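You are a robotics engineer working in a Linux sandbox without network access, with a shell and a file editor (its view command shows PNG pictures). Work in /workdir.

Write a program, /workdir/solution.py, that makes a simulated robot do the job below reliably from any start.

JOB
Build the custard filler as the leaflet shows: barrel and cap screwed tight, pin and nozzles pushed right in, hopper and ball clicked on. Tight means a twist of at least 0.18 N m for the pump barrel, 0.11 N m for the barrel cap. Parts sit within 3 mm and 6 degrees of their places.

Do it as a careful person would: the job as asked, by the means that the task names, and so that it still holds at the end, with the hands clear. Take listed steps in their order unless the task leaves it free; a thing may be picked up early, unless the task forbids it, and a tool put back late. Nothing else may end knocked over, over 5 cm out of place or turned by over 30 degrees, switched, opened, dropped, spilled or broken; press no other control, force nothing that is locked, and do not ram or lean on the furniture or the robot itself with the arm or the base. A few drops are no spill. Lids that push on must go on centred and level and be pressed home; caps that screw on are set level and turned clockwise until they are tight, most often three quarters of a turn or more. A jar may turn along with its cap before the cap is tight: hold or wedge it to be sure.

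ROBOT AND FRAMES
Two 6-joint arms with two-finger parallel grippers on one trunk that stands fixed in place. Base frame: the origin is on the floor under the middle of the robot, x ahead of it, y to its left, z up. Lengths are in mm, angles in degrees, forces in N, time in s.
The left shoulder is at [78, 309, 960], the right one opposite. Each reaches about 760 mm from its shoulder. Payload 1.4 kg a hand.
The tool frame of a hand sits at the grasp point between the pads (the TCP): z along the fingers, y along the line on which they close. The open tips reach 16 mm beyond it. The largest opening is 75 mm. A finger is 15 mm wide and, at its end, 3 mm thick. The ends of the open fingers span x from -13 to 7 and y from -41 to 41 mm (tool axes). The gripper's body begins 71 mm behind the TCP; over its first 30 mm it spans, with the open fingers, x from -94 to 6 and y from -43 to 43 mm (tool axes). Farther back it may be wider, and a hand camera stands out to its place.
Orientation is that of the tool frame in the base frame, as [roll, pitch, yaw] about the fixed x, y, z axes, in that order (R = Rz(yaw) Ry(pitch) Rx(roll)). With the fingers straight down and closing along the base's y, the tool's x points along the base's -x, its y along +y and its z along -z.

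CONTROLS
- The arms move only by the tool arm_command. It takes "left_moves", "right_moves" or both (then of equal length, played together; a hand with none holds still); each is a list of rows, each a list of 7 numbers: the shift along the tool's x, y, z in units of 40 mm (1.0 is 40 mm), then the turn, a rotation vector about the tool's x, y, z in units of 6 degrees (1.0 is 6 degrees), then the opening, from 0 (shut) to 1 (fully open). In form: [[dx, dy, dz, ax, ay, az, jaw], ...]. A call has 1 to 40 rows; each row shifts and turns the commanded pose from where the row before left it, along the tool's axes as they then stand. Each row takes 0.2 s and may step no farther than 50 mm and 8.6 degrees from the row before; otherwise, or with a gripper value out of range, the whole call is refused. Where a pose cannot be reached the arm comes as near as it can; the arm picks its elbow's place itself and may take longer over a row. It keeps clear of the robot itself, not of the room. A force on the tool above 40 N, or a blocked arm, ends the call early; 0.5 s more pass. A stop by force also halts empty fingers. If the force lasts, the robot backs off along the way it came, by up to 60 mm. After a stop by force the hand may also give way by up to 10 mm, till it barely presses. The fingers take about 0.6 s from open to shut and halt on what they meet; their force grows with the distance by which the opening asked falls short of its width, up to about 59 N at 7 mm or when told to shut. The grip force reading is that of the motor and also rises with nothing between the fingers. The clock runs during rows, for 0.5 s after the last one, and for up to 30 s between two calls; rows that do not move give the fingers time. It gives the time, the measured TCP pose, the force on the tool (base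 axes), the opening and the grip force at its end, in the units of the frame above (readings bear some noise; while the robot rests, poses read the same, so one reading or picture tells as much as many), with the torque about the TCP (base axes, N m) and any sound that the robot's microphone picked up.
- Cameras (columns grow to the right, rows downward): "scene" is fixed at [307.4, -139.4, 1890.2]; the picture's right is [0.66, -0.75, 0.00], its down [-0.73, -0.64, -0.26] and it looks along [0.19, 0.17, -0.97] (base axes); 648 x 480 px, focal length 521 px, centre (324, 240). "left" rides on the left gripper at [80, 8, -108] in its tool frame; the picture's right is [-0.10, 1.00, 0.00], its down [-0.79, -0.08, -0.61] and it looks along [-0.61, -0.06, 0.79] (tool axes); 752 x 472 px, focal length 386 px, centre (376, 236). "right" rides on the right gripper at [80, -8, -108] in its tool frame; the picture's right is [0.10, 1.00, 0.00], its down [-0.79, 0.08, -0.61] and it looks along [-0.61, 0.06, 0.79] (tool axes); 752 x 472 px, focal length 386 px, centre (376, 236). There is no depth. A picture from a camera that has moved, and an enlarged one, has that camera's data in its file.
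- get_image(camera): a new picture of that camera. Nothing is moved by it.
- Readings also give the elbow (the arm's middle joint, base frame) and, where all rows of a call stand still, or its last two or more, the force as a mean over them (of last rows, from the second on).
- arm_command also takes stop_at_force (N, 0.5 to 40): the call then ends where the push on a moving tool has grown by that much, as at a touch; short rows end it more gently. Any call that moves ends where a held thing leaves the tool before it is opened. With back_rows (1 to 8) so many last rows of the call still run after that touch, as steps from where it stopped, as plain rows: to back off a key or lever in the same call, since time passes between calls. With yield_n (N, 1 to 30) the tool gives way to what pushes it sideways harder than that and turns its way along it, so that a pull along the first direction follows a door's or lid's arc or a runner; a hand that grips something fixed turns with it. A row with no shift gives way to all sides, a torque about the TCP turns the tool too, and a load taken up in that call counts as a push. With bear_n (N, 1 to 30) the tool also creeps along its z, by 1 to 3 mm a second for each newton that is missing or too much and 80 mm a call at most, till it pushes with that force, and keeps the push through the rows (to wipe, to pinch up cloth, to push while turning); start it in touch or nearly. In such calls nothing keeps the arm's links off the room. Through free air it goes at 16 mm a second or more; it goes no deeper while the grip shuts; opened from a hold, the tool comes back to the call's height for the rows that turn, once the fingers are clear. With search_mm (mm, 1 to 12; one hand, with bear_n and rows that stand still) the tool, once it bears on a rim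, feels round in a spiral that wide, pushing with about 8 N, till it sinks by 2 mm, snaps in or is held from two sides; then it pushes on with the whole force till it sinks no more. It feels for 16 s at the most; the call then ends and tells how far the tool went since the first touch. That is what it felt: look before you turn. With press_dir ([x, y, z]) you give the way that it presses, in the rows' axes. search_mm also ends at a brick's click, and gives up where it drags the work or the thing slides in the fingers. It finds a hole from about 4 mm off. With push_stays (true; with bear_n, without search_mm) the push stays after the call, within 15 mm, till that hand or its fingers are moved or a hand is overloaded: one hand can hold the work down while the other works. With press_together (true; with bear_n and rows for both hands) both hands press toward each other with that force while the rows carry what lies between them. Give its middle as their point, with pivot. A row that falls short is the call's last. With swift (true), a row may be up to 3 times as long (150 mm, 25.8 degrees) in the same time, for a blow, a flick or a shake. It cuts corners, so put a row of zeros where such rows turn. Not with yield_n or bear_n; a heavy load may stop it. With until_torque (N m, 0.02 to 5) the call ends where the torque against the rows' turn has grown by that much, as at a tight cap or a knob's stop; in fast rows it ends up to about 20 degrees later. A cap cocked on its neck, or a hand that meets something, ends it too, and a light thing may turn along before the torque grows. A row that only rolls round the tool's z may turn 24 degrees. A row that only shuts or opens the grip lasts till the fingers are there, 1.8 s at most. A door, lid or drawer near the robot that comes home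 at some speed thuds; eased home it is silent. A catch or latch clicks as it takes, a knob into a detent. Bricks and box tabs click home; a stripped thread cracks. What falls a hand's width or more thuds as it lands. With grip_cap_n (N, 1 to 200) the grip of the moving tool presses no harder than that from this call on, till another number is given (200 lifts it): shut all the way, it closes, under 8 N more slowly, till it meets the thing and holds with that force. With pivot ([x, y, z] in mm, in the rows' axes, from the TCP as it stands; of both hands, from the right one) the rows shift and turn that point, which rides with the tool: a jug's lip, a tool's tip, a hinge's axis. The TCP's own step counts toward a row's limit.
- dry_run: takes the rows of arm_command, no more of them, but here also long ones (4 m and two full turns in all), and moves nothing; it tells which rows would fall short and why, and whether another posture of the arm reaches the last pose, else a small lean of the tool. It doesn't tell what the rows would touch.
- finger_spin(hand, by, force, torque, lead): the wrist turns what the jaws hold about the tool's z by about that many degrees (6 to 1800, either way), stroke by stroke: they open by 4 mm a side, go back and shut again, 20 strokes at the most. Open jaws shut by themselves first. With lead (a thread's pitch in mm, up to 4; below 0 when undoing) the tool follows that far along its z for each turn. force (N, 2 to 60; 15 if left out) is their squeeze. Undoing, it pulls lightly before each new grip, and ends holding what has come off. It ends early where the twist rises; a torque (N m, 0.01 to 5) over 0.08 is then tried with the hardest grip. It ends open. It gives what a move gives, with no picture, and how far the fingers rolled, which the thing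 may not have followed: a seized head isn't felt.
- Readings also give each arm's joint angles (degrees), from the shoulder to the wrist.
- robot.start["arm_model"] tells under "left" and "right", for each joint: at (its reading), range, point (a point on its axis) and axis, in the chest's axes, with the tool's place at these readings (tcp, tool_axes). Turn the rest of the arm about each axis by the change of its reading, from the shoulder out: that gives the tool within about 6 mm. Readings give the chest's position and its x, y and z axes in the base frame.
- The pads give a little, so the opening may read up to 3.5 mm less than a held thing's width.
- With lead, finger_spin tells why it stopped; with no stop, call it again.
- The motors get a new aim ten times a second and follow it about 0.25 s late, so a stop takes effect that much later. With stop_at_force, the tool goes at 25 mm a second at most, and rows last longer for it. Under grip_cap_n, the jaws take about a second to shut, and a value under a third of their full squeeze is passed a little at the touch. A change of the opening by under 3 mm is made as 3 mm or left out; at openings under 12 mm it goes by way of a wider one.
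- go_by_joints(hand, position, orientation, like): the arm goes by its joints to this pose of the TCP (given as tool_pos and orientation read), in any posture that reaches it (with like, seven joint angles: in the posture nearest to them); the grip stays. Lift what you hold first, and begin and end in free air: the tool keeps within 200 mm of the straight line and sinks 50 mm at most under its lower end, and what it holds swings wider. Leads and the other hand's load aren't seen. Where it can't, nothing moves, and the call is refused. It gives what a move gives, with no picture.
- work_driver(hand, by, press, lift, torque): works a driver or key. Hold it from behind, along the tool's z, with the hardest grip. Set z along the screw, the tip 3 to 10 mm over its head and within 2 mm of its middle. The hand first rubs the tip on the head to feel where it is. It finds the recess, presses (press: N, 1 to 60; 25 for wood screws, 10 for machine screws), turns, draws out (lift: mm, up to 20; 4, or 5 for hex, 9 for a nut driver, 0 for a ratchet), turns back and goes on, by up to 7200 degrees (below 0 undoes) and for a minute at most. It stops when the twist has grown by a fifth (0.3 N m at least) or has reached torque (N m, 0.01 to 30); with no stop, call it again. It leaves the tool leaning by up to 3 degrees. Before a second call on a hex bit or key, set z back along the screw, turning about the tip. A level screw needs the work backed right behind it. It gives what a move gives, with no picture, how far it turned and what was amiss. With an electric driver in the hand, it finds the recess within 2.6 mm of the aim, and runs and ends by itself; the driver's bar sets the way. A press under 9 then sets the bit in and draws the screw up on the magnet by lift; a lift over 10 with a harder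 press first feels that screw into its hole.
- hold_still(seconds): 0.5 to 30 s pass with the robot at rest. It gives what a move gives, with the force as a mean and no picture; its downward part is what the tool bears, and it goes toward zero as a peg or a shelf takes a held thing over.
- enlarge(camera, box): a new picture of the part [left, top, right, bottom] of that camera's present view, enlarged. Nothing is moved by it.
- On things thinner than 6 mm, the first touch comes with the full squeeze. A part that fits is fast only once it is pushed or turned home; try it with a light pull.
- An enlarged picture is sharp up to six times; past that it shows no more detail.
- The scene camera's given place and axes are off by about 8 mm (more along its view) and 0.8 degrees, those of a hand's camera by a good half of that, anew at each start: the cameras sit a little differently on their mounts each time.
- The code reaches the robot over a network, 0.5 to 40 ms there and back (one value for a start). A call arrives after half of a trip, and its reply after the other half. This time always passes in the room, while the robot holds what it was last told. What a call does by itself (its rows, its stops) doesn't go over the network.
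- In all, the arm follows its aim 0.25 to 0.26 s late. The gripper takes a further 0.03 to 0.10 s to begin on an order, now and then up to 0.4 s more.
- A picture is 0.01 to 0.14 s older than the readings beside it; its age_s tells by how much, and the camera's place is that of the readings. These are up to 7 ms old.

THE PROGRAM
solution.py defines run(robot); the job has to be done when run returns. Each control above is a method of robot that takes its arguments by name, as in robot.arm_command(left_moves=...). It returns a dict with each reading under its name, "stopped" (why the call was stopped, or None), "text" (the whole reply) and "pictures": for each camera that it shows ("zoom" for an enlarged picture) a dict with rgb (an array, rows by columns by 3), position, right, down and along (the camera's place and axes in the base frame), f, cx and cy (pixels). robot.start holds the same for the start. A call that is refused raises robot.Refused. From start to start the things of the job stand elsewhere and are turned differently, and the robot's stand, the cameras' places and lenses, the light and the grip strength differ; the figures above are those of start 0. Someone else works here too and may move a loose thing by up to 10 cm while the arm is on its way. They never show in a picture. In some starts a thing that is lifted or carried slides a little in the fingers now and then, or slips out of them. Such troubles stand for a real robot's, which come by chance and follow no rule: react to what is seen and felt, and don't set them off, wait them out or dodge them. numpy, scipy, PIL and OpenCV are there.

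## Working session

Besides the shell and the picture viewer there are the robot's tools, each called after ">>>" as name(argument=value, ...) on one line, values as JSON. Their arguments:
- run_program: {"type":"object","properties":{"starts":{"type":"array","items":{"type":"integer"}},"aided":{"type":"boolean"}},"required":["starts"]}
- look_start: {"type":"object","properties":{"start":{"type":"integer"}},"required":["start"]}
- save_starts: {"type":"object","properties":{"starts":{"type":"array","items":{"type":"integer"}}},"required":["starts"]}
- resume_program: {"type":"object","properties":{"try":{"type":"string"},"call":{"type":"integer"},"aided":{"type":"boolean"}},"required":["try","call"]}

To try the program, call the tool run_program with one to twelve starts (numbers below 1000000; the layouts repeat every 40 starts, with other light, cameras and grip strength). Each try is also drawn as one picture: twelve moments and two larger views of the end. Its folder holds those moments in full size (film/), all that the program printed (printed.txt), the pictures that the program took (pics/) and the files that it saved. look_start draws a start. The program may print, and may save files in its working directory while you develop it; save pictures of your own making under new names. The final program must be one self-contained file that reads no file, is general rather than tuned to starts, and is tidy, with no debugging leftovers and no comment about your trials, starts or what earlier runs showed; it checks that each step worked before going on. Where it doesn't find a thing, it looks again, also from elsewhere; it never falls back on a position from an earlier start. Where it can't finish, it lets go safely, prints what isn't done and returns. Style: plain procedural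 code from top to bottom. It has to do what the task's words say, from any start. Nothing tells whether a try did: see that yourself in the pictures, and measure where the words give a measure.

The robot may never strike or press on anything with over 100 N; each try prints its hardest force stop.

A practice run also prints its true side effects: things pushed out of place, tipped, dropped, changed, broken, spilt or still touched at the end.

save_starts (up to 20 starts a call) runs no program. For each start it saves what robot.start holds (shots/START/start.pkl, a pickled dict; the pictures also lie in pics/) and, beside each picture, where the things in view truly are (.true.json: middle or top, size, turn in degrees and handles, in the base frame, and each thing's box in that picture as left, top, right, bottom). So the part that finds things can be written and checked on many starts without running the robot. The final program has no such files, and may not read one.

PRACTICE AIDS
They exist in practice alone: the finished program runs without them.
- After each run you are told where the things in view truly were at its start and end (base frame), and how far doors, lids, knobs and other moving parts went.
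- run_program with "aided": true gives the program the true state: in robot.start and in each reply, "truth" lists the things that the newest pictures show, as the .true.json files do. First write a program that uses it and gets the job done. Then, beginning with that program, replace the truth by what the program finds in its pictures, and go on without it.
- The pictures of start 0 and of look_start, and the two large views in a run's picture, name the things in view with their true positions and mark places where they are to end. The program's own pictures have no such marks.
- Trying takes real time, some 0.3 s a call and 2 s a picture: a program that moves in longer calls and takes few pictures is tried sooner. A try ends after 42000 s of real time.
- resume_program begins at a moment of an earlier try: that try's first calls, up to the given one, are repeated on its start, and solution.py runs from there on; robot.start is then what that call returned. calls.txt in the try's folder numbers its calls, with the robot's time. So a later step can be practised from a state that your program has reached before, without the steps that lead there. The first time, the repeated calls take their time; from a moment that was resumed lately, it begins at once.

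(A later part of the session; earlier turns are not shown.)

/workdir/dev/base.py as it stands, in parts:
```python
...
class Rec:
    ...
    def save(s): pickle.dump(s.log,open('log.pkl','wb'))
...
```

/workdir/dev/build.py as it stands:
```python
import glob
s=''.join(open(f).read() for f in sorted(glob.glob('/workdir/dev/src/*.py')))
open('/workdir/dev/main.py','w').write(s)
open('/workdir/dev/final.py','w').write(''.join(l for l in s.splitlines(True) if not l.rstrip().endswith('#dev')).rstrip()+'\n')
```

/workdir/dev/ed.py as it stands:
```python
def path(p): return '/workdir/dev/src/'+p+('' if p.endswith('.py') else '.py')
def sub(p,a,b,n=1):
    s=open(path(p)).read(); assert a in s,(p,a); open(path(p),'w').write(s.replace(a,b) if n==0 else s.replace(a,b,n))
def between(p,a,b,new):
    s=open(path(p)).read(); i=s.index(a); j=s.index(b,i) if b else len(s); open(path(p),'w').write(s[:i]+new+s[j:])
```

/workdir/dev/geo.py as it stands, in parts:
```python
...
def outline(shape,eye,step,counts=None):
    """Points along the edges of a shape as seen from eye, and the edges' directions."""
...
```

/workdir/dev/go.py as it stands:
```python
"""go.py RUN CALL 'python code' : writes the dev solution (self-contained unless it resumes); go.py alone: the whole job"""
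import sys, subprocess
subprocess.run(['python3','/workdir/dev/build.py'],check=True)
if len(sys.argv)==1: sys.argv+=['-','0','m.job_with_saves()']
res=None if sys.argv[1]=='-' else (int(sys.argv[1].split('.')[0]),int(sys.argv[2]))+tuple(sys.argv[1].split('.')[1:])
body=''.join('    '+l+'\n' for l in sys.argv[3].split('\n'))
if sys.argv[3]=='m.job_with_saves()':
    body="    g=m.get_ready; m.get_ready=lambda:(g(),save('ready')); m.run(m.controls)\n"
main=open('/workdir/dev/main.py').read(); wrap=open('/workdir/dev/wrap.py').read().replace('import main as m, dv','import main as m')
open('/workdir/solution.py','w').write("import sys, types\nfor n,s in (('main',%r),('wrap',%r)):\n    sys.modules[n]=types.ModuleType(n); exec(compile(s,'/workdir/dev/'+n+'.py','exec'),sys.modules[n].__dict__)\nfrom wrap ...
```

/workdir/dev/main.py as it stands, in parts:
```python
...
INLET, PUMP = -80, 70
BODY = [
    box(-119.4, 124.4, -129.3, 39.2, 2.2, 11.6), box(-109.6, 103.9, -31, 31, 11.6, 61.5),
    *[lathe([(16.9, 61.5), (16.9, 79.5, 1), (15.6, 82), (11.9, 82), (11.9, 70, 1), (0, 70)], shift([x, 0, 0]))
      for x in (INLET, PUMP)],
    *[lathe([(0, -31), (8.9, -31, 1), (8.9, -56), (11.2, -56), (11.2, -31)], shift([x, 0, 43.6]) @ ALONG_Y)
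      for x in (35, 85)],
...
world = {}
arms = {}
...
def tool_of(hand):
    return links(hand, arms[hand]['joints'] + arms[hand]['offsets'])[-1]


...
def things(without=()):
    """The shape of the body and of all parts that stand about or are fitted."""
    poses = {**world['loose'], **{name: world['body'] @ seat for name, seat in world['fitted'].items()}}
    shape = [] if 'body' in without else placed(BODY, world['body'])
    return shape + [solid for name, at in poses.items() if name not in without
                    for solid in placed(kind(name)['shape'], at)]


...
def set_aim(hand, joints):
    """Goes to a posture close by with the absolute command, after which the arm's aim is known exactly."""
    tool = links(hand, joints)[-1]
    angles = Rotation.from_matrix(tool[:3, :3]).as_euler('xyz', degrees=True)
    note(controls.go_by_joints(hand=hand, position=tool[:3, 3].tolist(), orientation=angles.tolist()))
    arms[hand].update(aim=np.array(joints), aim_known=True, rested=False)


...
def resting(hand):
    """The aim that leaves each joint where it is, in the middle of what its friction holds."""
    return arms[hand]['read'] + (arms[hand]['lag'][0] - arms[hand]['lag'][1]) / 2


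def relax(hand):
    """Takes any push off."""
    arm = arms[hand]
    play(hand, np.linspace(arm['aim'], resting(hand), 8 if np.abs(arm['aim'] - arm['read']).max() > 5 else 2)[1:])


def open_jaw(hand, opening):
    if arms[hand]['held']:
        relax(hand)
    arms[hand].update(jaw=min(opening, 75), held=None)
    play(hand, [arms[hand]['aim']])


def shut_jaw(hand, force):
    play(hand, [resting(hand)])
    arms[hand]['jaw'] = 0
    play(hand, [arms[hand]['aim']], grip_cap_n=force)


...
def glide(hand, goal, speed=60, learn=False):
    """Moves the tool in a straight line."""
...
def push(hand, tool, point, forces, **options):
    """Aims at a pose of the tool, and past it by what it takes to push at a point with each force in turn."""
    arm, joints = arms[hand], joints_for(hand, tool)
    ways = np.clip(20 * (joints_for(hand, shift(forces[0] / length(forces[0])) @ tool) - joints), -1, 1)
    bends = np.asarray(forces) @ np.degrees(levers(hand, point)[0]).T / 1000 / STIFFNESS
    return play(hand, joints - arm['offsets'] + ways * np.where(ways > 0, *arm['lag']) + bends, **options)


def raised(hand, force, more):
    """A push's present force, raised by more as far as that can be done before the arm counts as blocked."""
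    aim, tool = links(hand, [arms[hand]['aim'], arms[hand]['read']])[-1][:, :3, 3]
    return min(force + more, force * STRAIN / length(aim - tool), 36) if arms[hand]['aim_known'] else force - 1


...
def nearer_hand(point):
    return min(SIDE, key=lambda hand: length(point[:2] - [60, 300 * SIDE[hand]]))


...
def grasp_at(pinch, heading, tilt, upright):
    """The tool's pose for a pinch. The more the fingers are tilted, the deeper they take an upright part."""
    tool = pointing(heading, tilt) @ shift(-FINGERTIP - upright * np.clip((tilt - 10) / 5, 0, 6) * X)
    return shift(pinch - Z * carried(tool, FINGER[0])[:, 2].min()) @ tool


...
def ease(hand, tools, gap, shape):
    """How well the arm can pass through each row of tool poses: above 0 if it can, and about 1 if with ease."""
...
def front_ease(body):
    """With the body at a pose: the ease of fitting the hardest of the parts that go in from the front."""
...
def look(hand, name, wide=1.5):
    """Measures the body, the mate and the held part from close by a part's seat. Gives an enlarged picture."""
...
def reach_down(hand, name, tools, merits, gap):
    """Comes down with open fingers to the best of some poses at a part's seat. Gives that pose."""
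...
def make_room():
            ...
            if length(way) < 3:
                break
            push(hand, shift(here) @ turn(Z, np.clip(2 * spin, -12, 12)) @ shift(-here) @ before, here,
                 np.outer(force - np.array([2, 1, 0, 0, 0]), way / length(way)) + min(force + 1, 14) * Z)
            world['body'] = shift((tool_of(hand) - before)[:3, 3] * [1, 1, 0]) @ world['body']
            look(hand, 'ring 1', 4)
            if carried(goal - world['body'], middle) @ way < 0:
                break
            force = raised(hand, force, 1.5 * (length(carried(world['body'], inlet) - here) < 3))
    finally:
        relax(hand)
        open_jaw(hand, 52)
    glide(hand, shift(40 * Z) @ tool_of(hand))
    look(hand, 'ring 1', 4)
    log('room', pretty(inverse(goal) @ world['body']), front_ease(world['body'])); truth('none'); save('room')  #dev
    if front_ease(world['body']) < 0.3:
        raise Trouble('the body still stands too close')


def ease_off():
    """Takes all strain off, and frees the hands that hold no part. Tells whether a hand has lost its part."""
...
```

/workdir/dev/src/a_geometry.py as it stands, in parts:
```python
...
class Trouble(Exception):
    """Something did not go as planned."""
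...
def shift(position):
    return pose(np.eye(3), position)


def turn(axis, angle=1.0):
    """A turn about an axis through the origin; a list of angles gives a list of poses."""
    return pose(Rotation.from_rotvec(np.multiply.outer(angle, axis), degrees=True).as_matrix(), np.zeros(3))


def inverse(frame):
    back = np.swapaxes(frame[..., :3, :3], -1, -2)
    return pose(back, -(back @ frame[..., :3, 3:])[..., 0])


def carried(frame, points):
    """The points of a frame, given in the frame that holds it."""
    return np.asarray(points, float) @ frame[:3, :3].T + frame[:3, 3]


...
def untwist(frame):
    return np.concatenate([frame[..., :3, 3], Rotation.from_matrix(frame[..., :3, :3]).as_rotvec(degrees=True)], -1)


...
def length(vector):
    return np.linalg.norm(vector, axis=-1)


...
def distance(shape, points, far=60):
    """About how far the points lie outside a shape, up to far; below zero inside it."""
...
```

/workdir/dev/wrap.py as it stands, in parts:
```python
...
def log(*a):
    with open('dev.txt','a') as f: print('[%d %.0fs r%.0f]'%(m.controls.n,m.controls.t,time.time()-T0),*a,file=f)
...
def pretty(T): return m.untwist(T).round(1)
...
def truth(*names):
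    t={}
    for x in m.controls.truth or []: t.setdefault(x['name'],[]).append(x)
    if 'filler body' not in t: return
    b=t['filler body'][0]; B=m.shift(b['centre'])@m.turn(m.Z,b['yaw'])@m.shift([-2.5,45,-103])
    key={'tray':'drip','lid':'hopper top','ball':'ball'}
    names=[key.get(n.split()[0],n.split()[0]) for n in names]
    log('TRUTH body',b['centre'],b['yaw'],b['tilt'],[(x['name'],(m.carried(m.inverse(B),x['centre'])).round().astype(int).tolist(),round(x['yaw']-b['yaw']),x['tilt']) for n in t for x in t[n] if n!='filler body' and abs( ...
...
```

```bash
cd /workdir/dev; cat src/d_arm.py
```

```text
# ---------------------------------------------------------------- the robot and the room

SIDE, OTHER = {'left': 1, 'right': -1}, {'left': 'right', 'right': 'left'}
LOWEST, HIGHEST = np.array([[-148, -88, 29, -88, 2, -118], [173, 118, 175, 88, 178, 118]])
FOREARM, CROOK = np.hypot(245, 60), np.degrees(np.arctan2(60, 245))
STIFFNESS = np.radians([80, 80, 80, 10, 10, 10])  # N m for each degree that a joint is short of its aim
FRICTION_LAG = np.array([0.27, 0.85, 0.55, 0.5, 0.4, 0.45])
STRAIN = 172  # an aim much farther than this from the tool counts as a blocked arm
BACKLASH = np.array([0.17, 0, 0, 0, 0.12, 0])
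HOME = np.array([-20, -8, 100, 80, 90, 0.0])
STAND = [box(-90, 190, -420, 420, 825, 895), tube(30, 0, 895, 1900, shift([-20, 0, 0])),
         *[tube(55, 0, 895, 1050, shift([60, y, 0])) for y in (-300, 300)]]

KNUCKLE = [(7.9, 0, -13), (7.9, 6.4, -13), (-29.5, 0, -12), (-29.5, 3, -13)]
HEEL = [(8.7, 0, -56), (8.7, 24, -56), (-39, 0, -27), (-39, 24, -56)]
FINGER = [KNUCKLE + [(7.2, 0, 15.5), (7.2, 2.2, 14.2), (-4.7, 0, 16.5), (-4, 2.2, 15.5)],
          KNUCKLE + HEEL + [(8.7, 18, -42.6)], HEEL + [(-94, 0, -43), (-94, 0, -56), (-94, 24, -56)]]
FINGERS = {side: [hull(np.array(piece) * [1, side, 1]) for piece in FINGER] for side in (1, -1)}
PALM = box(-95, 9, -62, 62, -101, -55)
FINGER_POINTS = np.unique(np.vstack([outline(FINGERS[1][:1], Z, 8)[0], outline(FINGERS[1][1:], Z, 22)[0],
                                     *FINGER]).round(), axis=0)
HAND_BALLS = np.array([(x, y, -83, 14) for x in range(-82, 0, 19) for y in (-31, -10, 10, 31)]
                      + [(-44, 0, -120, 44), (-44, 0, -166, 44), (85, 0, -114, 26), (55, 0, -128, 16), (25, 0, -138, 16)])
FINGER_EDGES = [[(7.22, 2.11, 14.13), (7.88, 6.34, -12.82), (8.67, 17.89, -42.58)],
                [(-4.7, -0.11, 16.44), (-16.85, -0.15, 2.89), (-28.4, 0.45, -11.04), (-38.96, 0.57, -26.72)],
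                [(7.22, 2.11, 14.13), (6.76, 0, 15.3), (-4.7, -0.11, 16.44)]]

# What the program knows. world: the poses of the body and the board, of the loose parts, and (in the body's frame)
# of the fitted ones. arms: each arm's aim, readings and calibration, and what it holds.
controls = None
world = {}
arms = {}


def links(hand, joints):
    """The frames that the six joints carry, and last the tool's; the joints' axes are in joint_axes."""
    joints = np.asarray(joints, float) - [0, 0, 90, 0, 90, 0]
    origins = [(60, 300 * SIDE[hand], 960), (20, 0, 0), (0, 0, 264), (245, 0, 60), (74, 0, 0), (0, 0, 0)]
    frames = [np.eye(4)]
    for k, (origin, axis) in enumerate(zip(origins, joint_axes(hand))):
        frames.append(frames[-1] @ shift(origin) @ turn(axis, joints[..., k]))
    return frames[1:] + [frames[-1] @ shift([166.3, 0, -44]) @ turn(Y, 90)]


def joint_axes(hand):
    return [-SIDE[hand] * Z, Y, Y, Y, SIDE[hand] * Z, -SIDE[hand] * X]


def joints_for(hand, tool):
    """The joint angles for a pose of the tool. Out of reach, the elbow comes out a little past its limit."""
    side = SIDE[hand]
    x, y, z, position = np.moveaxis(tool[..., :3, :], -1, 0)
    wrist = position - 166.3 * z - 44 * x - [60, 300 * side, 960]
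    heading = np.arctan2(wrist[..., 1], wrist[..., 0])
    ahead = np.stack([np.cos(heading), np.sin(heading), 0 * heading], -1)
    pitch = np.arctan2((z * ahead).sum(-1), z[..., 2]) % (2 * np.pi)
    yaw = np.arcsin(np.cross(ahead, z)[..., 2].clip(-1, 1))
    out, up = length(wrist[..., :2]) - 20 - 74 * np.sin(pitch), wrist[..., 2] - 74 * np.cos(pitch)
    elbow = np.arccos(((out ** 2 + up ** 2 - 264 ** 2 - FOREARM ** 2) / (2 * 264 * FOREARM)).clip(-1, 0.977))
    shoulder = np.arctan2(out, up) - np.arctan2(FOREARM * np.sin(elbow), 264 + FOREARM * np.cos(elbow))
    top = np.sin(pitch)[..., None] * Z - np.cos(pitch)[..., None] * ahead
    roll = np.arctan2((top * y).sum(-1), -(top * x).sum(-1))
    angles = [-side * heading, shoulder, elbow, pitch - shoulder - elbow, side * yaw, -side * roll]
    return np.degrees(np.stack(angles, -1)) + [0, 0, CROOK, -CROOK, 90, 0]


def room_in_joints(joints):
    """How far the joints are from their limits."""
    return np.minimum(joints - LOWEST, HIGHEST - joints).min(-1)


def tool_of(hand):
    return links(hand, arms[hand]['joints'] + arms[hand]['offsets'])[-1]


def hand_shape(gap):
    return [PALM] + [solid for side in (1, -1) for solid in placed(FINGERS[side], shift([0, side * gap / 2, 0]))]


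def arm_balls(frames):
    """The middles and radii of balls that cover the forearm, the wrist and the hand without its fingers."""
    balls = [(2, (245 * k / 6, 0, 60 * k / 6, 42)) for k in range(7)] + [(3, (35, 0, 50, 40)), (3, (74, 0, 62, 40))]
    balls += [(6, ball) for ball in HAND_BALLS]
    middles = np.stack([frames[k][..., :3, :] @ [*ball[:3], 1] for k, ball in balls], -2)
    return middles, np.array([ball[3] for _, ball in balls])


def arm_shape(hand, joints, gap, margin=0):
    """The shape of a forearm and its hand."""
    frames = links(hand, joints)
    balls = [placed([sphere(radius + margin, radius + margin)], shift(middle - (radius + margin) * Z))[0]
             for middle, radius in zip(*arm_balls(frames))]
    return balls + placed(hand_shape(gap), frames[6])


def things(without=()):
    """The shape of the body and of all parts that stand about or are fitted."""
    poses = {**world['loose'], **{name: world['body'] @ seat for name, seat in world['fitted'].items()}}
    shape = [] if 'body' in without else placed(BODY, world['body'])
    return shape + [solid for name, at in poses.items() if name not in without
                    for solid in placed(kind(name)['shape'], at)]


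def clearance(hand, joints, gap, shape, load=np.zeros((0, 3)), touch=False):
    """For each posture: how far the arm, and a load (points in the tool's frame), keep from a shape and the room.

    Fingertips that are to touch something only count when they go into it.
    """
    frames = links(hand, joints)
    fingers = FINGER_POINTS + [0, gap / 2, 0]
    local, (middles, radii) = np.vstack([fingers, fingers * [1, -1, 1], load]), arm_balls(frames)
    points = np.hstack([middles, local @ frames[6][:, :3, :3].transpose(0, 2, 1) + frames[6][:, None, :3, 3]])
    other_arm = arms[OTHER[hand]]['stays'] or [box(-100, 300, *np.sort(-SIDE[hand] * np.array([220, 460])), 915, 1350)]
    on_board = carried(inverse(world['board']), points)
    leaflet = np.maximum(180 + 0.3 * on_board[..., 2] - on_board[..., 1], on_board[..., 2] - 300)
    gaps = np.minimum.reduce([distance(shape + world['unseen'] + STAND, points, 80), on_board[..., 2], leaflet,
                              distance(other_arm, points, 100) - 20])
    tips = np.r_[0 * radii, local[:, 2] >= 0] * touch
    return (gaps + tips * (18 + 3 * gaps) - np.r_[radii, np.zeros(len(local))]).min(1)


# ---------------------------------------------------------------- moving
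# The joints are springs with friction. Each move therefore aims a little past its goal, by the lag that the joint
# last showed in that direction, and a push is made by aiming as far past the contact as the force takes.

def note(reply):
    """Takes in the readings of a reply."""
    world['snaps'] += 'snap' in str(reply.get('heard'))
    for hand, arm in arms.items():
        rotation = Rotation.from_euler('xyz', reply[hand + '_orientation'], degrees=True).as_matrix()
        angles = np.delete(reply[hand + '_joint angles'], 2)
        # The pose reading is finer than the angle readings, except where the elbow is almost straight.
        errors = untwist(inverse(links(hand, angles + np.eye(7, 6))[-1]) @ pose(rotation, reply[hand + '_tool_pos']))
        errors *= [0.4, 0.4, 0.4, 1, 1, 1]
        slopes = errors[6] - errors[:6]
        arm['read'] = angles + np.linalg.solve(slopes @ slopes.T + np.eye(6), slopes @ errors[6])
        arm['joints'] = np.clip(arm.get('joints', arm['read']), arm['read'] - BACKLASH, arm['read'] + BACKLASH)
        arm['gap'] = reply[hand + '_finger_gap']
        arm['force'] = np.array(reply.get(hand + '_mean force') or reply[hand + '_force'])
        arm['torque'] = np.array(reply[hand + '_ft_torque'])
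    return reply


def set_aim(hand, joints):
    """Goes to a posture close by with the absolute command, after which the arm's aim is known exactly."""
    tool = links(hand, joints)[-1]
    angles = Rotation.from_matrix(tool[:3, :3]).as_euler('xyz', degrees=True)
    note(controls.go_by_joints(hand=hand, position=tool[:3, 3].tolist(), orientation=angles.tolist()))
    arms[hand].update(aim=np.array(joints), aim_known=True, rested=False)


def on_aim(hand):
    """In free air: whether the arm follows its aim as it should."""
    return arms[hand]['aim_known'] and np.abs(arms[hand]['aim'] - arms[hand]['read']).max() < 2.5


def play(hand, aims, **options):
    """Runs through the aims (joint angles), a row for each. Gives the last reply."""
    arm, path = arms[hand], [arms[hand]['aim']]
    arm['rested'] = False
    for aim in np.clip(aims, LOWEST - 5 * np.eye(6)[2], HIGHEST):
        step = untwist(inverse(links(hand, path[-1])[-1]) @ links(hand, aim)[-1])
        path.extend(np.linspace(path[-1], aim, int(max(length(step[:3]) / 44, length(step[3:]) / 7.8)) + 2)[1:])
    tools = links(hand, path)[-1]
    rows = np.c_[untwist(inverse(tools[:-1]) @ tools[1:]) / [40, 40, 40, 6, 6, 6], [arm['jaw'] / 75] * (len(path) - 1)]
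    for first in range(0, len(rows), 40):
        reply = note(controls.arm_command(**{hand + '_moves': rows[first:first + 40].tolist()}, **options))
        if reply['stopped']:
            for either in arms.values():  # a stop drops the aims of both arms
                either.update(aim=either['read'], aim_known=False)
            return reply
        arm['aim_known'] &= 'out of reach' not in reply['text']
    arm['aim'] = path[-1]
    return reply


def resting(hand):
    """The aim that leaves each joint where it is, in the middle of what its friction holds."""
    return arms[hand]['read'] + (arms[hand]['lag'][0] - arms[hand]['lag'][1]) / 2


def relax(hand):
    """Takes any push off."""
    arm = arms[hand]
    play(hand, np.linspace(arm['aim'], resting(hand), 8 if np.abs(arm['aim'] - arm['read']).max() > 5 else 2)[1:])


def open_jaw(hand, opening):
    if arms[hand]['held']:
        relax(hand)
    arms[hand].update(jaw=min(opening, 75), held=None)
    play(hand, [arms[hand]['aim']])


def shut_jaw(hand, force):
    play(hand, [resting(hand)])
    arms[hand]['jaw'] = 0
    play(hand, [arms[hand]['aim']], grip_cap_n=force)


def follow(hand, path, learn=False):
    """Moves along true postures, leading each joint by its lag. In free air it can learn the lags on the way.

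    Most of a change in the lag comes from the arm's weight, which helps a joint one way as much as it hinders it the other.
    """
    arm = arms[hand]
    path = np.vstack([arm['joints'], path - arm['offsets']])
    steps, moving = np.diff(path, axis=0), np.abs(path - path[0]).max(0) > 0.12
    ways = np.where(np.abs(steps) > 0.01, np.sign(steps), np.sign(path[-1] - path[0]))
    aims = path[1:] + ways * (np.where(ways > 0, *arm['lag']) + BACKLASH)
    reply = play(hand, np.where(moving, [*aims, aims[-1]], resting(hand)))
    if learn and on_aim(hand):
        way = ways[-1] * moving * (np.maximum(np.abs(path[-1] - path[0]), ways[-1] * (arm['joints'] - path[0])) > 0.6)
        change = np.clip((arm['aim'] - arm['read']) * way, -1.5, 2.5) - np.where(way > 0, *arm['lag'])
        arm['lag'] += (0.125 * np.abs(way) + 0.525 * np.array([way, -way])) * change
    return reply


def glide(hand, goal, speed=60, learn=False):
    """Moves the tool in a straight line."""
    start = tool_of(hand)
    step = untwist(inverse(start) @ goal)
    count = int(max(length(step[:3]), 4 * length(step[3:])) / (0.2 * speed)) + 1
    follow(hand, joints_for(hand, np.array([start @ twist(step * k / count) for k in range(1, count + 1)])), learn)
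    arm = arms[hand]; log('    glide', (joints_for(hand, goal) - joints_for(hand, start)).round(1), 'err', (joints_for(hand, goal) - arm['joints'] - arm['offsets']).round(2), 'aim-read', (arm['aim'] - arm['read']).round(2), 'L' * learn)  #dev


def settle(hand, goal, way=-Z):
    """Comes to rest at a pose after a short run-up in every joint, ready to go on along way."""
    arm = arms[hand]
    if not on_aim(hand):
        log('RESYNC', (arms[hand]['aim'] - arms[hand]['read']).round(1))  #dev
        set_aim(hand, arm['read'])
    joints = joints_for(hand, goal)
    run_up = joints - joints_for(hand, shift(-12 * way) @ goal)
    run_up = np.where(run_up < -0.02, -1, 1) * np.maximum(np.abs(run_up), [0.45, 0.8, 0.8, 0.8, 0.8, 0.8])
    for _ in range(3):
        follow(hand, np.linspace(arm['joints'] + arm['offsets'], joints - run_up, 3)[1:], learn=True)
        log('    runup', ((joints - arm['joints'] - arm['offsets']) / run_up).round(1), arm['lag'][:, 1:4].round(1).tolist())  #dev
        if ((joints - arm['joints'] - arm['offsets']) / run_up)[1:4].min() > 0.4:
            break
    glide(hand, goal, 35, learn=True)


def descend(hand, goal):
    """Comes down to a pose. On the last bit the joints already bear on their friction, and follow one to one."""
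    arm = arms[hand]
    glide(hand, shift(5 * Z) @ goal, 40)
    play(hand, [arm['aim'] + joints_for(hand, goal) - arm['joints'] - arm['offsets']] * 2)


def levers(hand, point):
    """How far a point of the hand moves for a degree of each joint, and about which axes it turns."""
    frames = links(hand, arms[hand]['joints'] + arms[hand]['offsets'])
    axes = np.array([frame[:3, :3] @ axis for frame, axis in zip(frames, joint_axes(hand))])
    return np.radians(np.cross(axes, point - np.array(frames[:6])[:, :3, 3])), axes


def trim(hand, point, target):
    """Sets the wrist so that the shoulder alone will bring a point of the tool down onto a target.

    Joints at rest stay stuck, which makes this finer than a move of the whole arm.
    """
    arm, extra = arms[hand], np.zeros(6)
    for count in range(7):
        here = carried(tool_of(hand), point)
        moves, needed = levers(hand, here)[0], np.zeros(6)
        needed[[1, 3, 4]] = np.linalg.solve(moves[[1, 3, 4]].T, target - here)
        misses = length(moves[:, :2]) * np.abs(needed) * [0, 0, 0, 1, 1, 0]
        log('    trim', (needed * length(moves[:, :2]))[3:5].round(2), (here - target)[2].round(1))  #dev
        if misses.max() < 0.5 + 0.1 * count:
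            return
        if count == 0:
            ways = np.where(needed < 0, -1, 1)
            lags = np.where(ways > 0, *arm['lag']) + BACKLASH
        extra += 0.5 * needed * (count > 0) * (misses > 0.45)
        goal = arm['joints'] + needed + extra
        aims = [goal - ways * (lags + 0.8)] * 2 + [goal + ways * lags] * 2
        play(hand, np.where(misses > 0.45, aims, resting(hand)))


def push(hand, tool, point, forces, **options):
    """Aims at a pose of the tool, and past it by what it takes to push at a point with each force in turn."""
    arm, joints = arms[hand], joints_for(hand, tool)
    ways = np.clip(20 * (joints_for(hand, shift(forces[0] / length(forces[0])) @ tool) - joints), -1, 1)
    bends = np.asarray(forces) @ np.degrees(levers(hand, point)[0]).T / 1000 / STIFFNESS
    return play(hand, joints - arm['offsets'] + ways * np.where(ways > 0, *arm['lag']) + bends, **options)


def raised(hand, force, more):
    """A push's present force, raised by more as far as that can be done before the arm counts as blocked."""
    aim, tool = links(hand, [arms[hand]['aim'], arms[hand]['read']])[-1][:, :3, 3]
    return min(force + more, force * STRAIN / length(aim - tool), 36) if arms[hand]['aim_known'] else force - 1


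def backward(tool):
    """The level direction from the fingers toward the camera's side."""
    direction = (tool[:3, 0] - tool[:3, 2]) * [1, 1, 0]
    return direction / length(direction)


def load_of(hand):
    arm = arms[hand]
    return carried(arm['grip'], kind(arm['held'])['skin']) if arm['held'] else np.zeros((0, 3))


def route(hand, goal):
    """Postures that lead to a goal posture clear of everything, going up and over where need be.

    A load is kept over the board as far as that can be done.
    """
    arm, shape, load = arms[hand], things(), load_of(hand)
    nodes = [arm['joints'] + arm['offsets'], goal]
    ends = links(hand, nodes)[-1]
    end_room = clearance(hand, nodes, arm['gap'], shape, load)
    cruise = world['board'][2, 3] + 125 + length(load).max(initial=20).clip(None, 70)  # over the tallest loose part
    for tool, posture in zip(ends, list(nodes)):
        inward = ([60, 300 * SIDE[hand], 0] - tool[:3, 3]) * [1, 1, 0]
        for up in (0, 40, 90, 150, 220):
            for aside in (0 * Z, 0.12 * inward, 0.3 * inward, -0.3 * inward, 60 * backward(tool),
                          (45 + up / 2) * SIDE[hand] * Y)[up == 0:]:
                nodes.append(np.clip(joints_for(hand, shift(up * Z + aside) @ tool), LOWEST + 3, HIGHEST - 3))
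        nodes.append(np.r_[posture[0], HOME[1:]])
    tools, gaps = links(hand, nodes)[-1], {}
    overboard = np.maximum(0, -110 - carried(inverse(world['board']), tools[:, :3, 3])[:, 1]) * bool(arm['held'])

    def span(a, b):
        return length(tools[a, :3, 3] - tools[b, :3, 3]) + 2 * np.abs(nodes[a] - nodes[b]).max()

    def free(a, b, widening, climb):
        """Whether the way climbs enough from both ends, and is clear by a margin that widens with the distance from them."""
        joints = np.linspace(nodes[a], nodes[b], int(span(a, b) / 18) + 2)
        points = links(hand, joints)[-1][:, :3, 3]
        offsets = points[:, None] - ends[:, :3, 3]
        if any(points[:, 2] < np.minimum(cruise, (ends[:, 2, 3] - 15 + climb * length(offsets[..., :2])).min(1))):
            return False
        if (a, b) not in gaps:
            gaps[a, b] = clearance(hand, joints, arm['gap'], shape, load)
        return all(gaps[a, b] >= np.minimum(26, (end_room - 2 + widening * length(offsets)).min(1)))

    for demands in ((0.15, 0.6), (0.06, 0.6), (0.06, 0.25), (0, 0.25)):
        queue, reached = [(0, 0, [0])], set()
        while queue:
            _, so_far, way = heapq.heappop(queue)
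            if way[-1] in reached or (way[1:] and not free(*sorted(way[-2:]), *demands)):
                continue
            if way[-1] == 1:
                return [nodes[k] for k in way]
            reached.add(way[-1])
            for k in set(range(len(nodes))) - reached:
                cost = so_far + span(way[-1], k) + 30 + 8 * overboard[k] * (k != 1)
                heapq.heappush(queue, (cost + 1.5 * span(k, 1), cost, way + [k]))
    raise Trouble('there is no free way for the %s arm' % hand)


def travel(hand, goal):
    """Goes to a pose of the tool, or to a posture, by a free way. The other arm goes home first, unless it has to stay."""
    arm, other = arms[hand], arms[OTHER[hand]]
    if not other['home'] and not other['stays']:
        travel(OTHER[hand], HOME)
    if not on_aim(hand):
        log('RESYNC', (arm['aim'] - arm['read']).round(1))  #dev
        set_aim(hand, arm['read'])
    posture = goal if goal is HOME else joints_for(hand, goal)
    if room_in_joints(posture) < -2:
        raise Trouble('the %s arm cannot reach where it has to go' % hand)
    stops, path = route(hand, posture), []
    for a, b in zip(stops, stops[1:]):
        step = untwist(inverse(links(hand, a)[-1]) @ links(hand, b)[-1])
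        count = int(max(length(step[:3]) / 30, length(step[3:]) / 5.5, np.abs(b - a).max() / 7)) + 2
        share = np.arange(1, count + 1) / count
        path.extend(a + np.outer(share - np.sin(2 * np.pi * share) / 10, b - a))
    arm['home'] = False
    reply = follow(hand, np.array(path))
    if reply['stopped']:
        raise Trouble('the %s arm %s' % (hand, reply['stopped']))
    arm['home'] = goal is HOME
```

```bash
cd /workdir/dev; python3 - <<'E'
from ed import *
sub('h_job',"""            force = raised(hand, force, 1.5 * (length(carried(world['body'], inlet) - here) < 3))
""","""            force = raised(hand, force, 1.5 * (length(carried(world['body'], inlet) - here) < 3))
            if not arms[hand]['aim_known']:
                set_aim(hand, resting(hand))
""")
E
python3 go.py 69.57 76 "make_room(); stand_back()"; nproc; free -g; df -h /workdir | tail -1
```

```text
2
               total        used        free      shared  buff/cache   available
Mem:               3           0           3           0           0           3
Swap:              0           0           0
/dev/vda        252G  7.1G   75G   9% /
```

>>> resume_program(try="069_start57", call=76, aided=true)

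```text
start 57: the program ran to its end; ended at 224 s after 85 calls; force stops 0; side effects: none; picture: runs/073_start57/film.png
truly, at the start (base frame, mm): filler body middle [376.0, -328.0, 855.0], turned -135.0 degrees; valve cone middle [490.0, -92.0, 764.0], turned -135.0 degrees; seal ring middle [603.0, 21.0, 763.0], turned -135.0 degrees; valve cone middle [448.0, -135.0, 764.0], turned -135.0 degrees; seal ring middle [543.0, -39.0, 763.0], turned -135.0 degrees; return spring middle [275.0, -499.0, 767.0], turned -135.0 degrees; piston middle [532.0, -177.0, 788.0], turned -135.0 degrees; dose collar middle [226.0, -549.0, 759.0], turned -135.0 degrees; pump handle middle [208.0, -687.0, 776.0], turned -135.0 degrees; pivot pin middle [97.0, -541.0, 772.0], turned -135.0 degrees; drip catcher middle [315.0, -581.0, 761.0], turned -135.0 degrees; filling nozzle middle [197.0, -436.0, 772.0], turned -135.0 degrees; filling nozzle middle [148.0, -486.0, 772.0], turned -135.0 degrees; hopper top middle [625.0, -240.0, 767.0], turned -135.0 degrees; pump barrel middle [659.0, -49.0, 789.0], turned -135.0 degrees; barrel cap middle [596.0, -113.0, 761.0], turned -135.0 degrees
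truly, at the end (base frame, mm): filler body middle [407.0, -309.0, 855.0], turned -143.0 degrees; valve cone middle [491.0, -91.0, 764.0], turned -135.0 degrees; seal ring middle [604.0, 22.0, 763.0], turned -135.0 degrees; valve cone middle [449.0, -134.0, 764.0], turned -135.0 degrees; seal ring middle [544.0, -38.0, 763.0], turned -135.0 degrees; piston middle [533.0, -176.0, 788.0], turned -135.0 degrees; pump handle middle [209.0, -687.0, 776.0], turned -135.0 degrees; pivot pin middle [98.0, -540.0, 772.0], turned -135.0 degrees; drip catcher middle [315.0, -580.0, 761.0], turned -135.0 degrees; filling nozzle middle [149.0, -485.0, 772.0], turned -135.0 degrees; hopper top middle [626.0, -240.0, 767.0], turned -135.0 degrees; pump barrel middle [660.0, -49.0, 789.0], turned -135.0 degrees; barrel cap middle [597.0, -112.0, 761.0], turned -135.0 degrees; ball grip middle [174.0, -601.0, 767.0], turned -135.0 degrees; custard hopper middle [731.0, -133.0, 806.0], turned -135.0 degrees; filler board middle [393.0, -346.0, 756.0], turned -135.0 degrees
    make_room(); stand_back()
    ~~~~~~~~~^^
  File "/workdir/dev/main.py", line 2050, in make_room
    raise Trouble('the body still stands too close')
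main.Trouble: the body still stands too close
```

```bash
cd /workdir; grep -E "room|TRUTH|STOPPED" runs/073_start57/dev.txt | cut -c1-160
```

```text
[92 165s r142] room 10 [38.8 24.6 -0. ] -16.0 [-2.42 -0.09  0.39]
[92 165s r142] TRUTH body [376.0, -328.0, 855.0] -135.0 0 []
[96 168s r151] room 10.0 [34.9 21.3 -0. ] -16.1 [-10.63  -6.35 -11.44]
[96 168s r151] TRUTH body [376.0, -328.0, 855.0] -135.0 0 []
[100 172s r160] room 11.5 [33.2 19.3 -0. ] -15.2 [-12.46  -7.   -11.87]
[100 172s r160] TRUTH body [377.0, -326.0, 855.0] -136.0 0 []
[104 175s r168] room 13.0 [31.7 17.7 -0. ] -14.7 [-12.56  -6.64 -12.38]
[104 175s r168] TRUTH body [378.0, -326.0, 855.0] -136.0 0 []
[108 178s r176] room 14.5 [29.2 16.4 -0. ] -14.2 [-14.39  -7.12 -14.5 ]
[108 178s r176] TRUTH body [380.0, -325.0, 855.0] -136.0 0 []
[112 181s r185] room 14.5 [26.3 13.6 -0. ] -14.0 [-15.23  -8.32 -14.4 ]
[112 181s r185] TRUTH body [383.0, -323.0, 855.0] -137.0 0 []
[113 184s r191] STOPPED stopped in row 6 (right hand): the arm was blocked; the commanded pose is now the measured one
[117 186s r197] room 13.5 [29.7 14.7 -0. ] -14.4 [ 1.9 -0.4 -1.9]
[117 186s r197] TRUTH body [384.0, -321.0, 855.0] -137.0 0 []
[121 190s r207] room 13.5 [23.7 10.8 -0. ] -13.6 [-13.01  -9.11 -13.86]
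[121 190s r207] TRUTH body [385.0, -320.0, 855.0] -137.0 0 []
[125 193s r214] room 15.0 [21.4  8.6 -0. ] -13.1 [-12.09  -8.89 -14.12]
[125 193s r214] TRUTH body [387.0, -318.0, 855.0] -138.0 0 []
[129 196s r221] room 16.5 [19.1  6.9 -0. ] -12.5 [-14.61  -9.58 -13.84]
[129 196s r221] TRUTH body [389.0, -317.0, 855.0] -138.0 0 []
[130 198s r226] STOPPED stopped in row 5 (right hand): the arm was blocked; the commanded pose is now the measured one
[134 201s r231] room 15.5 [19.6  8.  -0. ] -11.8 [-1.7 -0.7 -0.2]
[134 201s r231] TRUTH body [394.0, -315.0, 855.0] -139.0 0 []
[138 204s r239] room 15.5 [11.8  3.1 -0. ] -10.6 [-14.14  -8.7  -13.53]
[138 204s r239] TRUTH body [396.0, -313.0, 855.0] -140.0 0 []
[142 207s r246] room 15.5 [ 8.3  2.1 -0. ] -9.7 [-14.86  -7.74 -13.93]
[142 207s r246] TRUTH body [399.0, -312.0, 855.0] -141.0 0 []
[146 210s r253] room 16.178585704442916 [ 6.   1.2 -0. ] -9.0 [-14.25  -8.09 -13.26]
[146 210s r253] TRUTH body [401.0, -311.0, 855.0] -142.0 0 []
[147 213s r257] STOPPED stopped in row 5 (right hand): the arm was blocked; the commanded pose is now the measured one
[151 215s r262] room 15.178585704442916 [10.4  4.2 -0. ] -8.7 [-0.7 -1.  -0.1]
[151 215s r262] TRUTH body [402.0, -311.0, 855.0] -142.0 0 []
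[155 218s r270] room 15.178585704442916 [ 1.1 -1.2 -0. ] -7.4 [-11.59  -8.54 -12.3 ]
[155 218s r270] TRUTH body [407.0, -309.0, 855.0] -143.0 0 []
[161 224s r280] room [ 0.5 -0.9  4.5 -0.1 -0.5  7.8] 0.22772676213629267
[161 224s r280] TRUTH body [407.0, -309.0, 855.0] -143.0 0 []
[161 224s r280] STATE room
    make_room(); stand_back()
  File "/workdir/dev/main.py", line 2050, in make_room
```

```bash
cd /workdir/dev; cp -r src src_v16; python3 - <<'E'
from ed import *
between('h_job','def make_room():','def ease_off():','''def draw_body(hand, goal, point):
    """Pulls at the inlet, and takes some of the body's weight, until a point of the body is where a goal pose has it."""
    inlet, force, way = (INLET, 0, 66), 9, carried(goal - world['body'], point) * [1, 1, 0]
    for _ in range(20 * (length(way) > 4)):
        before, here, spin = tool_of(hand), carried(world['body'], inlet), untwist(goal @ inverse(world['body']))[5]
        log('room', force, carried(goal - world['body'], point).round(1), round(spin, 1), arms[hand]['force']); truth('none')  #dev
        push(hand, shift(here) @ turn(Z, np.clip(2 * spin, -12, 12)) @ shift(-here) @ before, here,
             np.outer(force - np.array([2, 1, 0, 0, 0]), way / length(way)) + min(force + 1, 14) * Z)
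        world['body'] = shift((tool_of(hand) - before)[:3, 3] * [1, 1, 0]) @ world['body']
        look(hand, 'ring 1', 4)
        if carried(goal - world['body'], point) @ way / length(way) < -0.35 * force:  # the arm flexes by that much
            break
        force = raised(hand, force, 1.5 * (length(carried(world['body'], inlet) - here) < 3))
        if not arms[hand]['aim_known']:
            set_aim(hand, resting(hand))
    relax(hand)
    look(hand, 'ring 1', 6)


def make_room():
    """Slides and turns the body a little where the robot's own stand is too close to its front."""
    if front_ease(world['body']) > 0.3:
        return
    middle, inlet, edges = -45 * Y, (INLET, 0, 66), outline(BODY[:2], 500 * Z, 10)[0]
    goals = [shift(36 * turn(Z, heading)[:3, 0]) @ world['board'] @ shift(middle) @ turn(Z, yaw) @ shift(-middle)
             for heading in (-60, -30, 0, 30, 60) for yaw in (-16, -10, 0, 10, 16)]
    goal = max(goals, key=lambda at: min(front_ease(at), distance(things(['body']), carried(at, edges)).min() / 25))
    hand = nearer_hand(goal[:3, 3])
    tools = np.array([grasp_at(inlet, heading, tilt, True) for heading in range(0, 360, 10) for tilt in (6, 18, 30)])
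    reach_down(hand, 'ring 1', tools, 3 * ease(hand, goal @ tools[:, None], 52, things(['body'])) - tools[:, 2, 2], 52)
    shut_jaw(hand, 60)
    try:
        draw_body(hand, goal, middle)
        draw_body(hand, goal, inlet)
    finally:
        relax(hand)
        open_jaw(hand, 52)
    glide(hand, shift(40 * Z) @ tool_of(hand))
    look(hand, 'ring 1', 4)
    log('room', pretty(inverse(goal) @ world['body']), front_ease(world['body'])); truth('none'); save('room')  #dev
    if front_ease(world['body']) < 0.3:
        raise Trouble('the body still stands too close')


''')
E
python3 go.py 69.57 76 "make_room(); stand_back()"
```

```text
(no output)
```

>>> resume_program(try="069_start57", call=76, aided=true)

```text
start 57: the program ran to its end; ended at 200 s after 59 calls; force stops 0; side effects: none; picture: runs/074_start57/film.png
truly, at the start (base frame, mm): filler body middle [376.0, -328.0, 855.0], turned -135.0 degrees; valve cone middle [490.0, -92.0, 764.0], turned -135.0 degrees; seal ring middle [603.0, 21.0, 763.0], turned -135.0 degrees; valve cone middle [448.0, -135.0, 764.0], turned -135.0 degrees; seal ring middle [543.0, -39.0, 763.0], turned -135.0 degrees; return spring middle [275.0, -499.0, 767.0], turned -135.0 degrees; piston middle [532.0, -177.0, 788.0], turned -135.0 degrees; dose collar middle [226.0, -549.0, 759.0], turned -135.0 degrees; pump handle middle [208.0, -687.0, 776.0], turned -135.0 degrees; pivot pin middle [97.0, -541.0, 772.0], turned -135.0 degrees; drip catcher middle [315.0, -581.0, 761.0], turned -135.0 degrees; filling nozzle middle [197.0, -436.0, 772.0], turned -135.0 degrees; filling nozzle middle [148.0, -486.0, 772.0], turned -135.0 degrees; hopper top middle [625.0, -240.0, 767.0],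 turned -135.0 degrees; pump barrel middle [659.0, -49.0, 789.0], turned -135.0 degrees; barrel cap middle [596.0, -113.0, 761.0], turned -135.0 degrees
truly, at the end (base frame, mm): filler body middle [390.0, -319.0, 855.0], turned -136.0 degrees; valve cone middle [490.0, -92.0, 764.0], turned -135.0 degrees; seal ring middle [603.0, 22.0, 763.0], turned -135.0 degrees; valve cone middle [448.0, -134.0, 764.0], turned -135.0 degrees; seal ring middle [543.0, -39.0, 763.0], turned -135.0 degrees; piston middle [533.0, -176.0, 788.0], turned -135.0 degrees; pump handle middle [209.0, -687.0, 776.0], turned -135.0 degrees; pivot pin middle [98.0, -540.0, 772.0], turned -135.0 degrees; drip catcher middle [315.0, -580.0, 761.0], turned -135.0 degrees; hopper top middle [625.0, -240.0, 767.0], turned -135.0 degrees; pump barrel middle [660.0, -49.0, 789.0], turned -135.0 degrees; barrel cap middle [596.0, -113.0, 761.0], turned -135.0 degrees; ball grip middle [174.0, -602.0, 767.0], turned -135.0 degrees; custard hopper middle [731.0, -133.0, 806.0], turned -135.0 degrees; filler board middle [392.0, -347.0, 756.0], turned -135.0 degrees; red tea towel middle [908.0, -318.0, 765.0], its own corners [[925.0, -273.0, 741.0], [1039.0, -326.0, 745.0], [956.0, -377.0, 760.0], [767.0, -382.0, 743.0]], 20% lying open
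^
  File "/workdir/dev/main.py", line 1554, in look
    raise Trouble('the body is not to be seen from the seat of the %s' % name)
main.Trouble: the body is not to be seen from the seat of the ring 1
```

```bash
cd /workdir; grep -E "room|TRUTH|STOPPED" runs/074_start57/dev.txt | cut -c1-160 | sed 's/TRUTH body/T/' | tail -40; cd dev; python3 go.py 69.44 82 "make_room(); stand_back()"
```

```text
[92 165s r69] room 9 [32.3 21.1 -2.8] -16.1 [-0.09 -0.01  1.12]
[92 165s r69] T [376.0, -328.0, 855.0] -135.0 0 []
[96 168s r76] room 9.0 [29.1 17.9 -4.3] -16.0 [-12.41  -6.17 -11.51]
[96 168s r76] T [376.0, -328.0, 855.0] -135.0 0 []
[100 171s r84] room 10.5 [29.  17.7 -5. ] -15.9 [-11.73  -5.98 -11.5 ]
[100 171s r84] T [376.0, -327.0, 855.0] -135.0 0 []
[104 174s r92] room 12.0 [28.2 16.6 -4.9] -15.8 [-10.72  -6.26 -12.22]
[104 174s r92] T [376.0, -327.0, 855.0] -135.0 0 []
[108 177s r100] room 13.5 [27.7 14.9 -5. ] -15.6 [-11.93  -7.03 -13.59]
[108 177s r100] T [376.0, -327.0, 855.0] -135.0 0 []
[112 181s r109] room 15.0 [26.2 13.  -4.8] -15.5 [ -8.68  -8.1  -14.02]
[112 181s r109] T [377.0, -326.0, 855.0] -135.0 0 []
[116 184s r117] room 16.5 [23.8 11.3 -4.8] -14.8 [-12.55 -10.72 -14.28]
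[116 184s r117] T [379.0, -325.0, 855.0] -136.0 0 []
[120 187s r126] room 17.995345089559773 [21.1  9.6 -4.9] -14.3 [-13.06 -11.76 -13.73]
[120 187s r126] T [381.0, -323.0, 855.0] -136.0 0 []
[121 190s r131] STOPPED stopped in row 5 (right hand): the arm was blocked; the commanded pose is now the measured one
[125 192s r137] room 16.995345089559773 [24.2 10.9 -3.9] -14.4 [ 1.1 -1.2  0.7]
[125 192s r137] T [384.0, -321.0, 855.0] -136.0 0 []
[129 195s r145] room 16.995345089559773 [17.1  6.  -4.8] -13.8 [-12.95 -10.93 -12.46]
[129 195s r145] T [385.0, -319.0, 855.0] -137.0 0 []
[130 197s r148] STOPPED stopped in row 4 (right hand): the held thing left the tool; the commanded pose is now the measured one
    make_room(); stand_back()
  File "/workdir/dev/main.py", line 2043, in make_room
```

>>> resume_program(try="069_start44", call=82, aided=true)

```text
start 44: the program ran to its end; ended at 214 s after 64 calls; force stops 0; side effects: none; picture: runs/075_start44/film.png
truly, at the start (base frame, mm): filler body middle [392.0, -331.0, 855.0], turned -137.0 degrees; valve cone middle [513.0, -99.0, 764.0], turned -137.0 degrees; seal ring middle [629.0, 11.0, 763.0], turned -137.0 degrees; valve cone middle [470.0, -141.0, 764.0], turned -137.0 degrees; seal ring middle [568.0, -48.0, 763.0], turned -137.0 degrees; return spring middle [287.0, -500.0, 767.0], turned -137.0 degrees; piston middle [553.0, -185.0, 788.0], turned -137.0 degrees; dose collar middle [236.0, -548.0, 759.0], turned -137.0 degrees; pump handle middle [214.0, -686.0, 776.0], turned -137.0 degrees; pivot pin middle [108.0, -536.0, 772.0], turned -137.0 degrees; drip catcher middle [324.0, -582.0, 761.0], turned -137.0 degrees; filling nozzle middle [211.0, -434.0, 772.0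], turned -137.0 degrees; filling nozzle middle [160.0, -483.0, 772.0], turned -137.0 degrees; hopper top middle [644.0, -251.0, 767.0], turned -137.0 degrees; pump barrel middle [684.0, -61.0, 789.0], turned -137.0 degrees; barrel cap middle [619.0, -123.0, 761.0], turned -137.0 degrees
truly, at the end (base frame, mm): filler body middle [416.0, -311.0, 855.0], turned -123.0 degrees; valve cone middle [513.0, -99.0, 764.0], turned -137.0 degrees; seal ring middle [630.0, 11.0, 763.0], turned -137.0 degrees; valve cone middle [470.0, -140.0, 764.0], turned -137.0 degrees; seal ring middle [568.0, -47.0, 763.0], turned -137.0 degrees; return spring middle [287.0, -500.0, 767.0], turned -137.0 degrees; piston middle [554.0, -185.0, 788.0], turned -137.0 degrees; dose collar middle [236.0, -548.0, 759.0], turned -137.0 degrees; pump handle middle [215.0, -685.0, 776.0], turned -137.0 degrees; pivot pin middle [108.0, -536.0, 772.0], turned -137.0 degrees; drip catcher middle [324.0, -582.0, 761.0], turned -137.0 degrees; filling nozzle middle [211.0, -434.0, 772.0], turned -137.0 degrees; filling nozzle middle [160.0, -482.0, 772.0], turned -137.0 degrees; hopper top middle [644.0, -251.0, 767.0], turned -137.0 degrees; pump barrel middle [684.0, -61.0, 789.0], turned -137.0 degrees; barrel cap middle [619.0, -123.0, 761.0], turned -137.0 degrees
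^
  File "/workdir/dev/main.py", line 1554, in look
    raise Trouble('the body is not to be seen from the seat of the %s' % name)
main.Trouble: the body is not to be seen from the seat of the ring 1
```

```bash
cd /workdir; grep -E "room|TRUTH|STOPPED" runs/075_start44/dev.txt | cut -c1-160 | sed 's/TRUTH body/T/' | tail -40
```

```text
[99 175s r132] room 9 [21.4 27.   0.2] -16.0 [-0.55 -0.41  0.01]
[99 175s r132] T [392.0, -331.0, 855.0] -137.0 0 []
[103 178s r140] room 9.0 [18.1 24.2 -1.1] -15.8 [ -9.66  -7.84 -10.89]
[103 178s r140] T [392.0, -331.0, 855.0] -137.0 0 []
[107 181s r148] room 10.5 [17.8 22.9 -1. ] -15.9 [ -8.14  -8.31 -11.14]
[107 181s r148] T [392.0, -331.0, 855.0] -137.0 0 []
[111 184s r156] room 12.0 [17.5 22.2 -1.4] -16.1 [ -7.79  -9.15 -11.17]
[111 184s r156] T [392.0, -331.0, 855.0] -137.0 0 []
[115 187s r163] room 13.5 [16.1 21.4 -1.3] -15.9 [-12.17 -10.56 -14.27]
[115 187s r163] T [393.0, -330.0, 855.0] -137.0 0 []
[119 190s r172] room 13.5 [14.8 17.6 -0.9] -17.1 [-12.3  -10.17  -8.86]
[119 190s r172] T [393.0, -326.0, 855.0] -135.0 0 []
[123 194s r180] room 15.0 [14.  14.8 -1. ] -17.0 [ -8.65 -12.72  -8.18]
[123 194s r180] T [394.0, -324.0, 855.0] -135.0 0 []
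[127 197s r188] room 15.0 [12.5 10.1 -1.4] -17.8 [ -8.7  -11.92 -13.81]
[127 197s r188] T [395.0, -319.0, 856.0] -134.0 0 []
[131 200s r197] room 16.5 [11.9  7.7 -1.4] -18.2 [ -7.09 -12.67 -12.76]
[131 200s r197] T [395.0, -317.0, 856.0] -134.0 0 []
[132 202s r202] STOPPED stopped in row 5 (right hand): the arm was blocked; the commanded pose is now the measured one
[136 205s r212] room 15.5 [16.6  1.7  1.2] -19.4 [-1.8  0.2 -1.8]
[136 205s r212] T [396.0, -310.0, 855.0] -131.0 0 []
[140 208s r219] room 15.5 [11.8 -0.7 -0.6] -20.7 [ -6.84 -13.86 -11.57]
[140 208s r219] T [396.0, -309.0, 855.0] -131.0 0 []
[141 210s r222] STOPPED stopped in row 4 (right hand): the held thing left the tool; the commanded pose is now the measured one
    make_room(); stand_back()
  File "/workdir/dev/main.py", line 2043, in make_room
```

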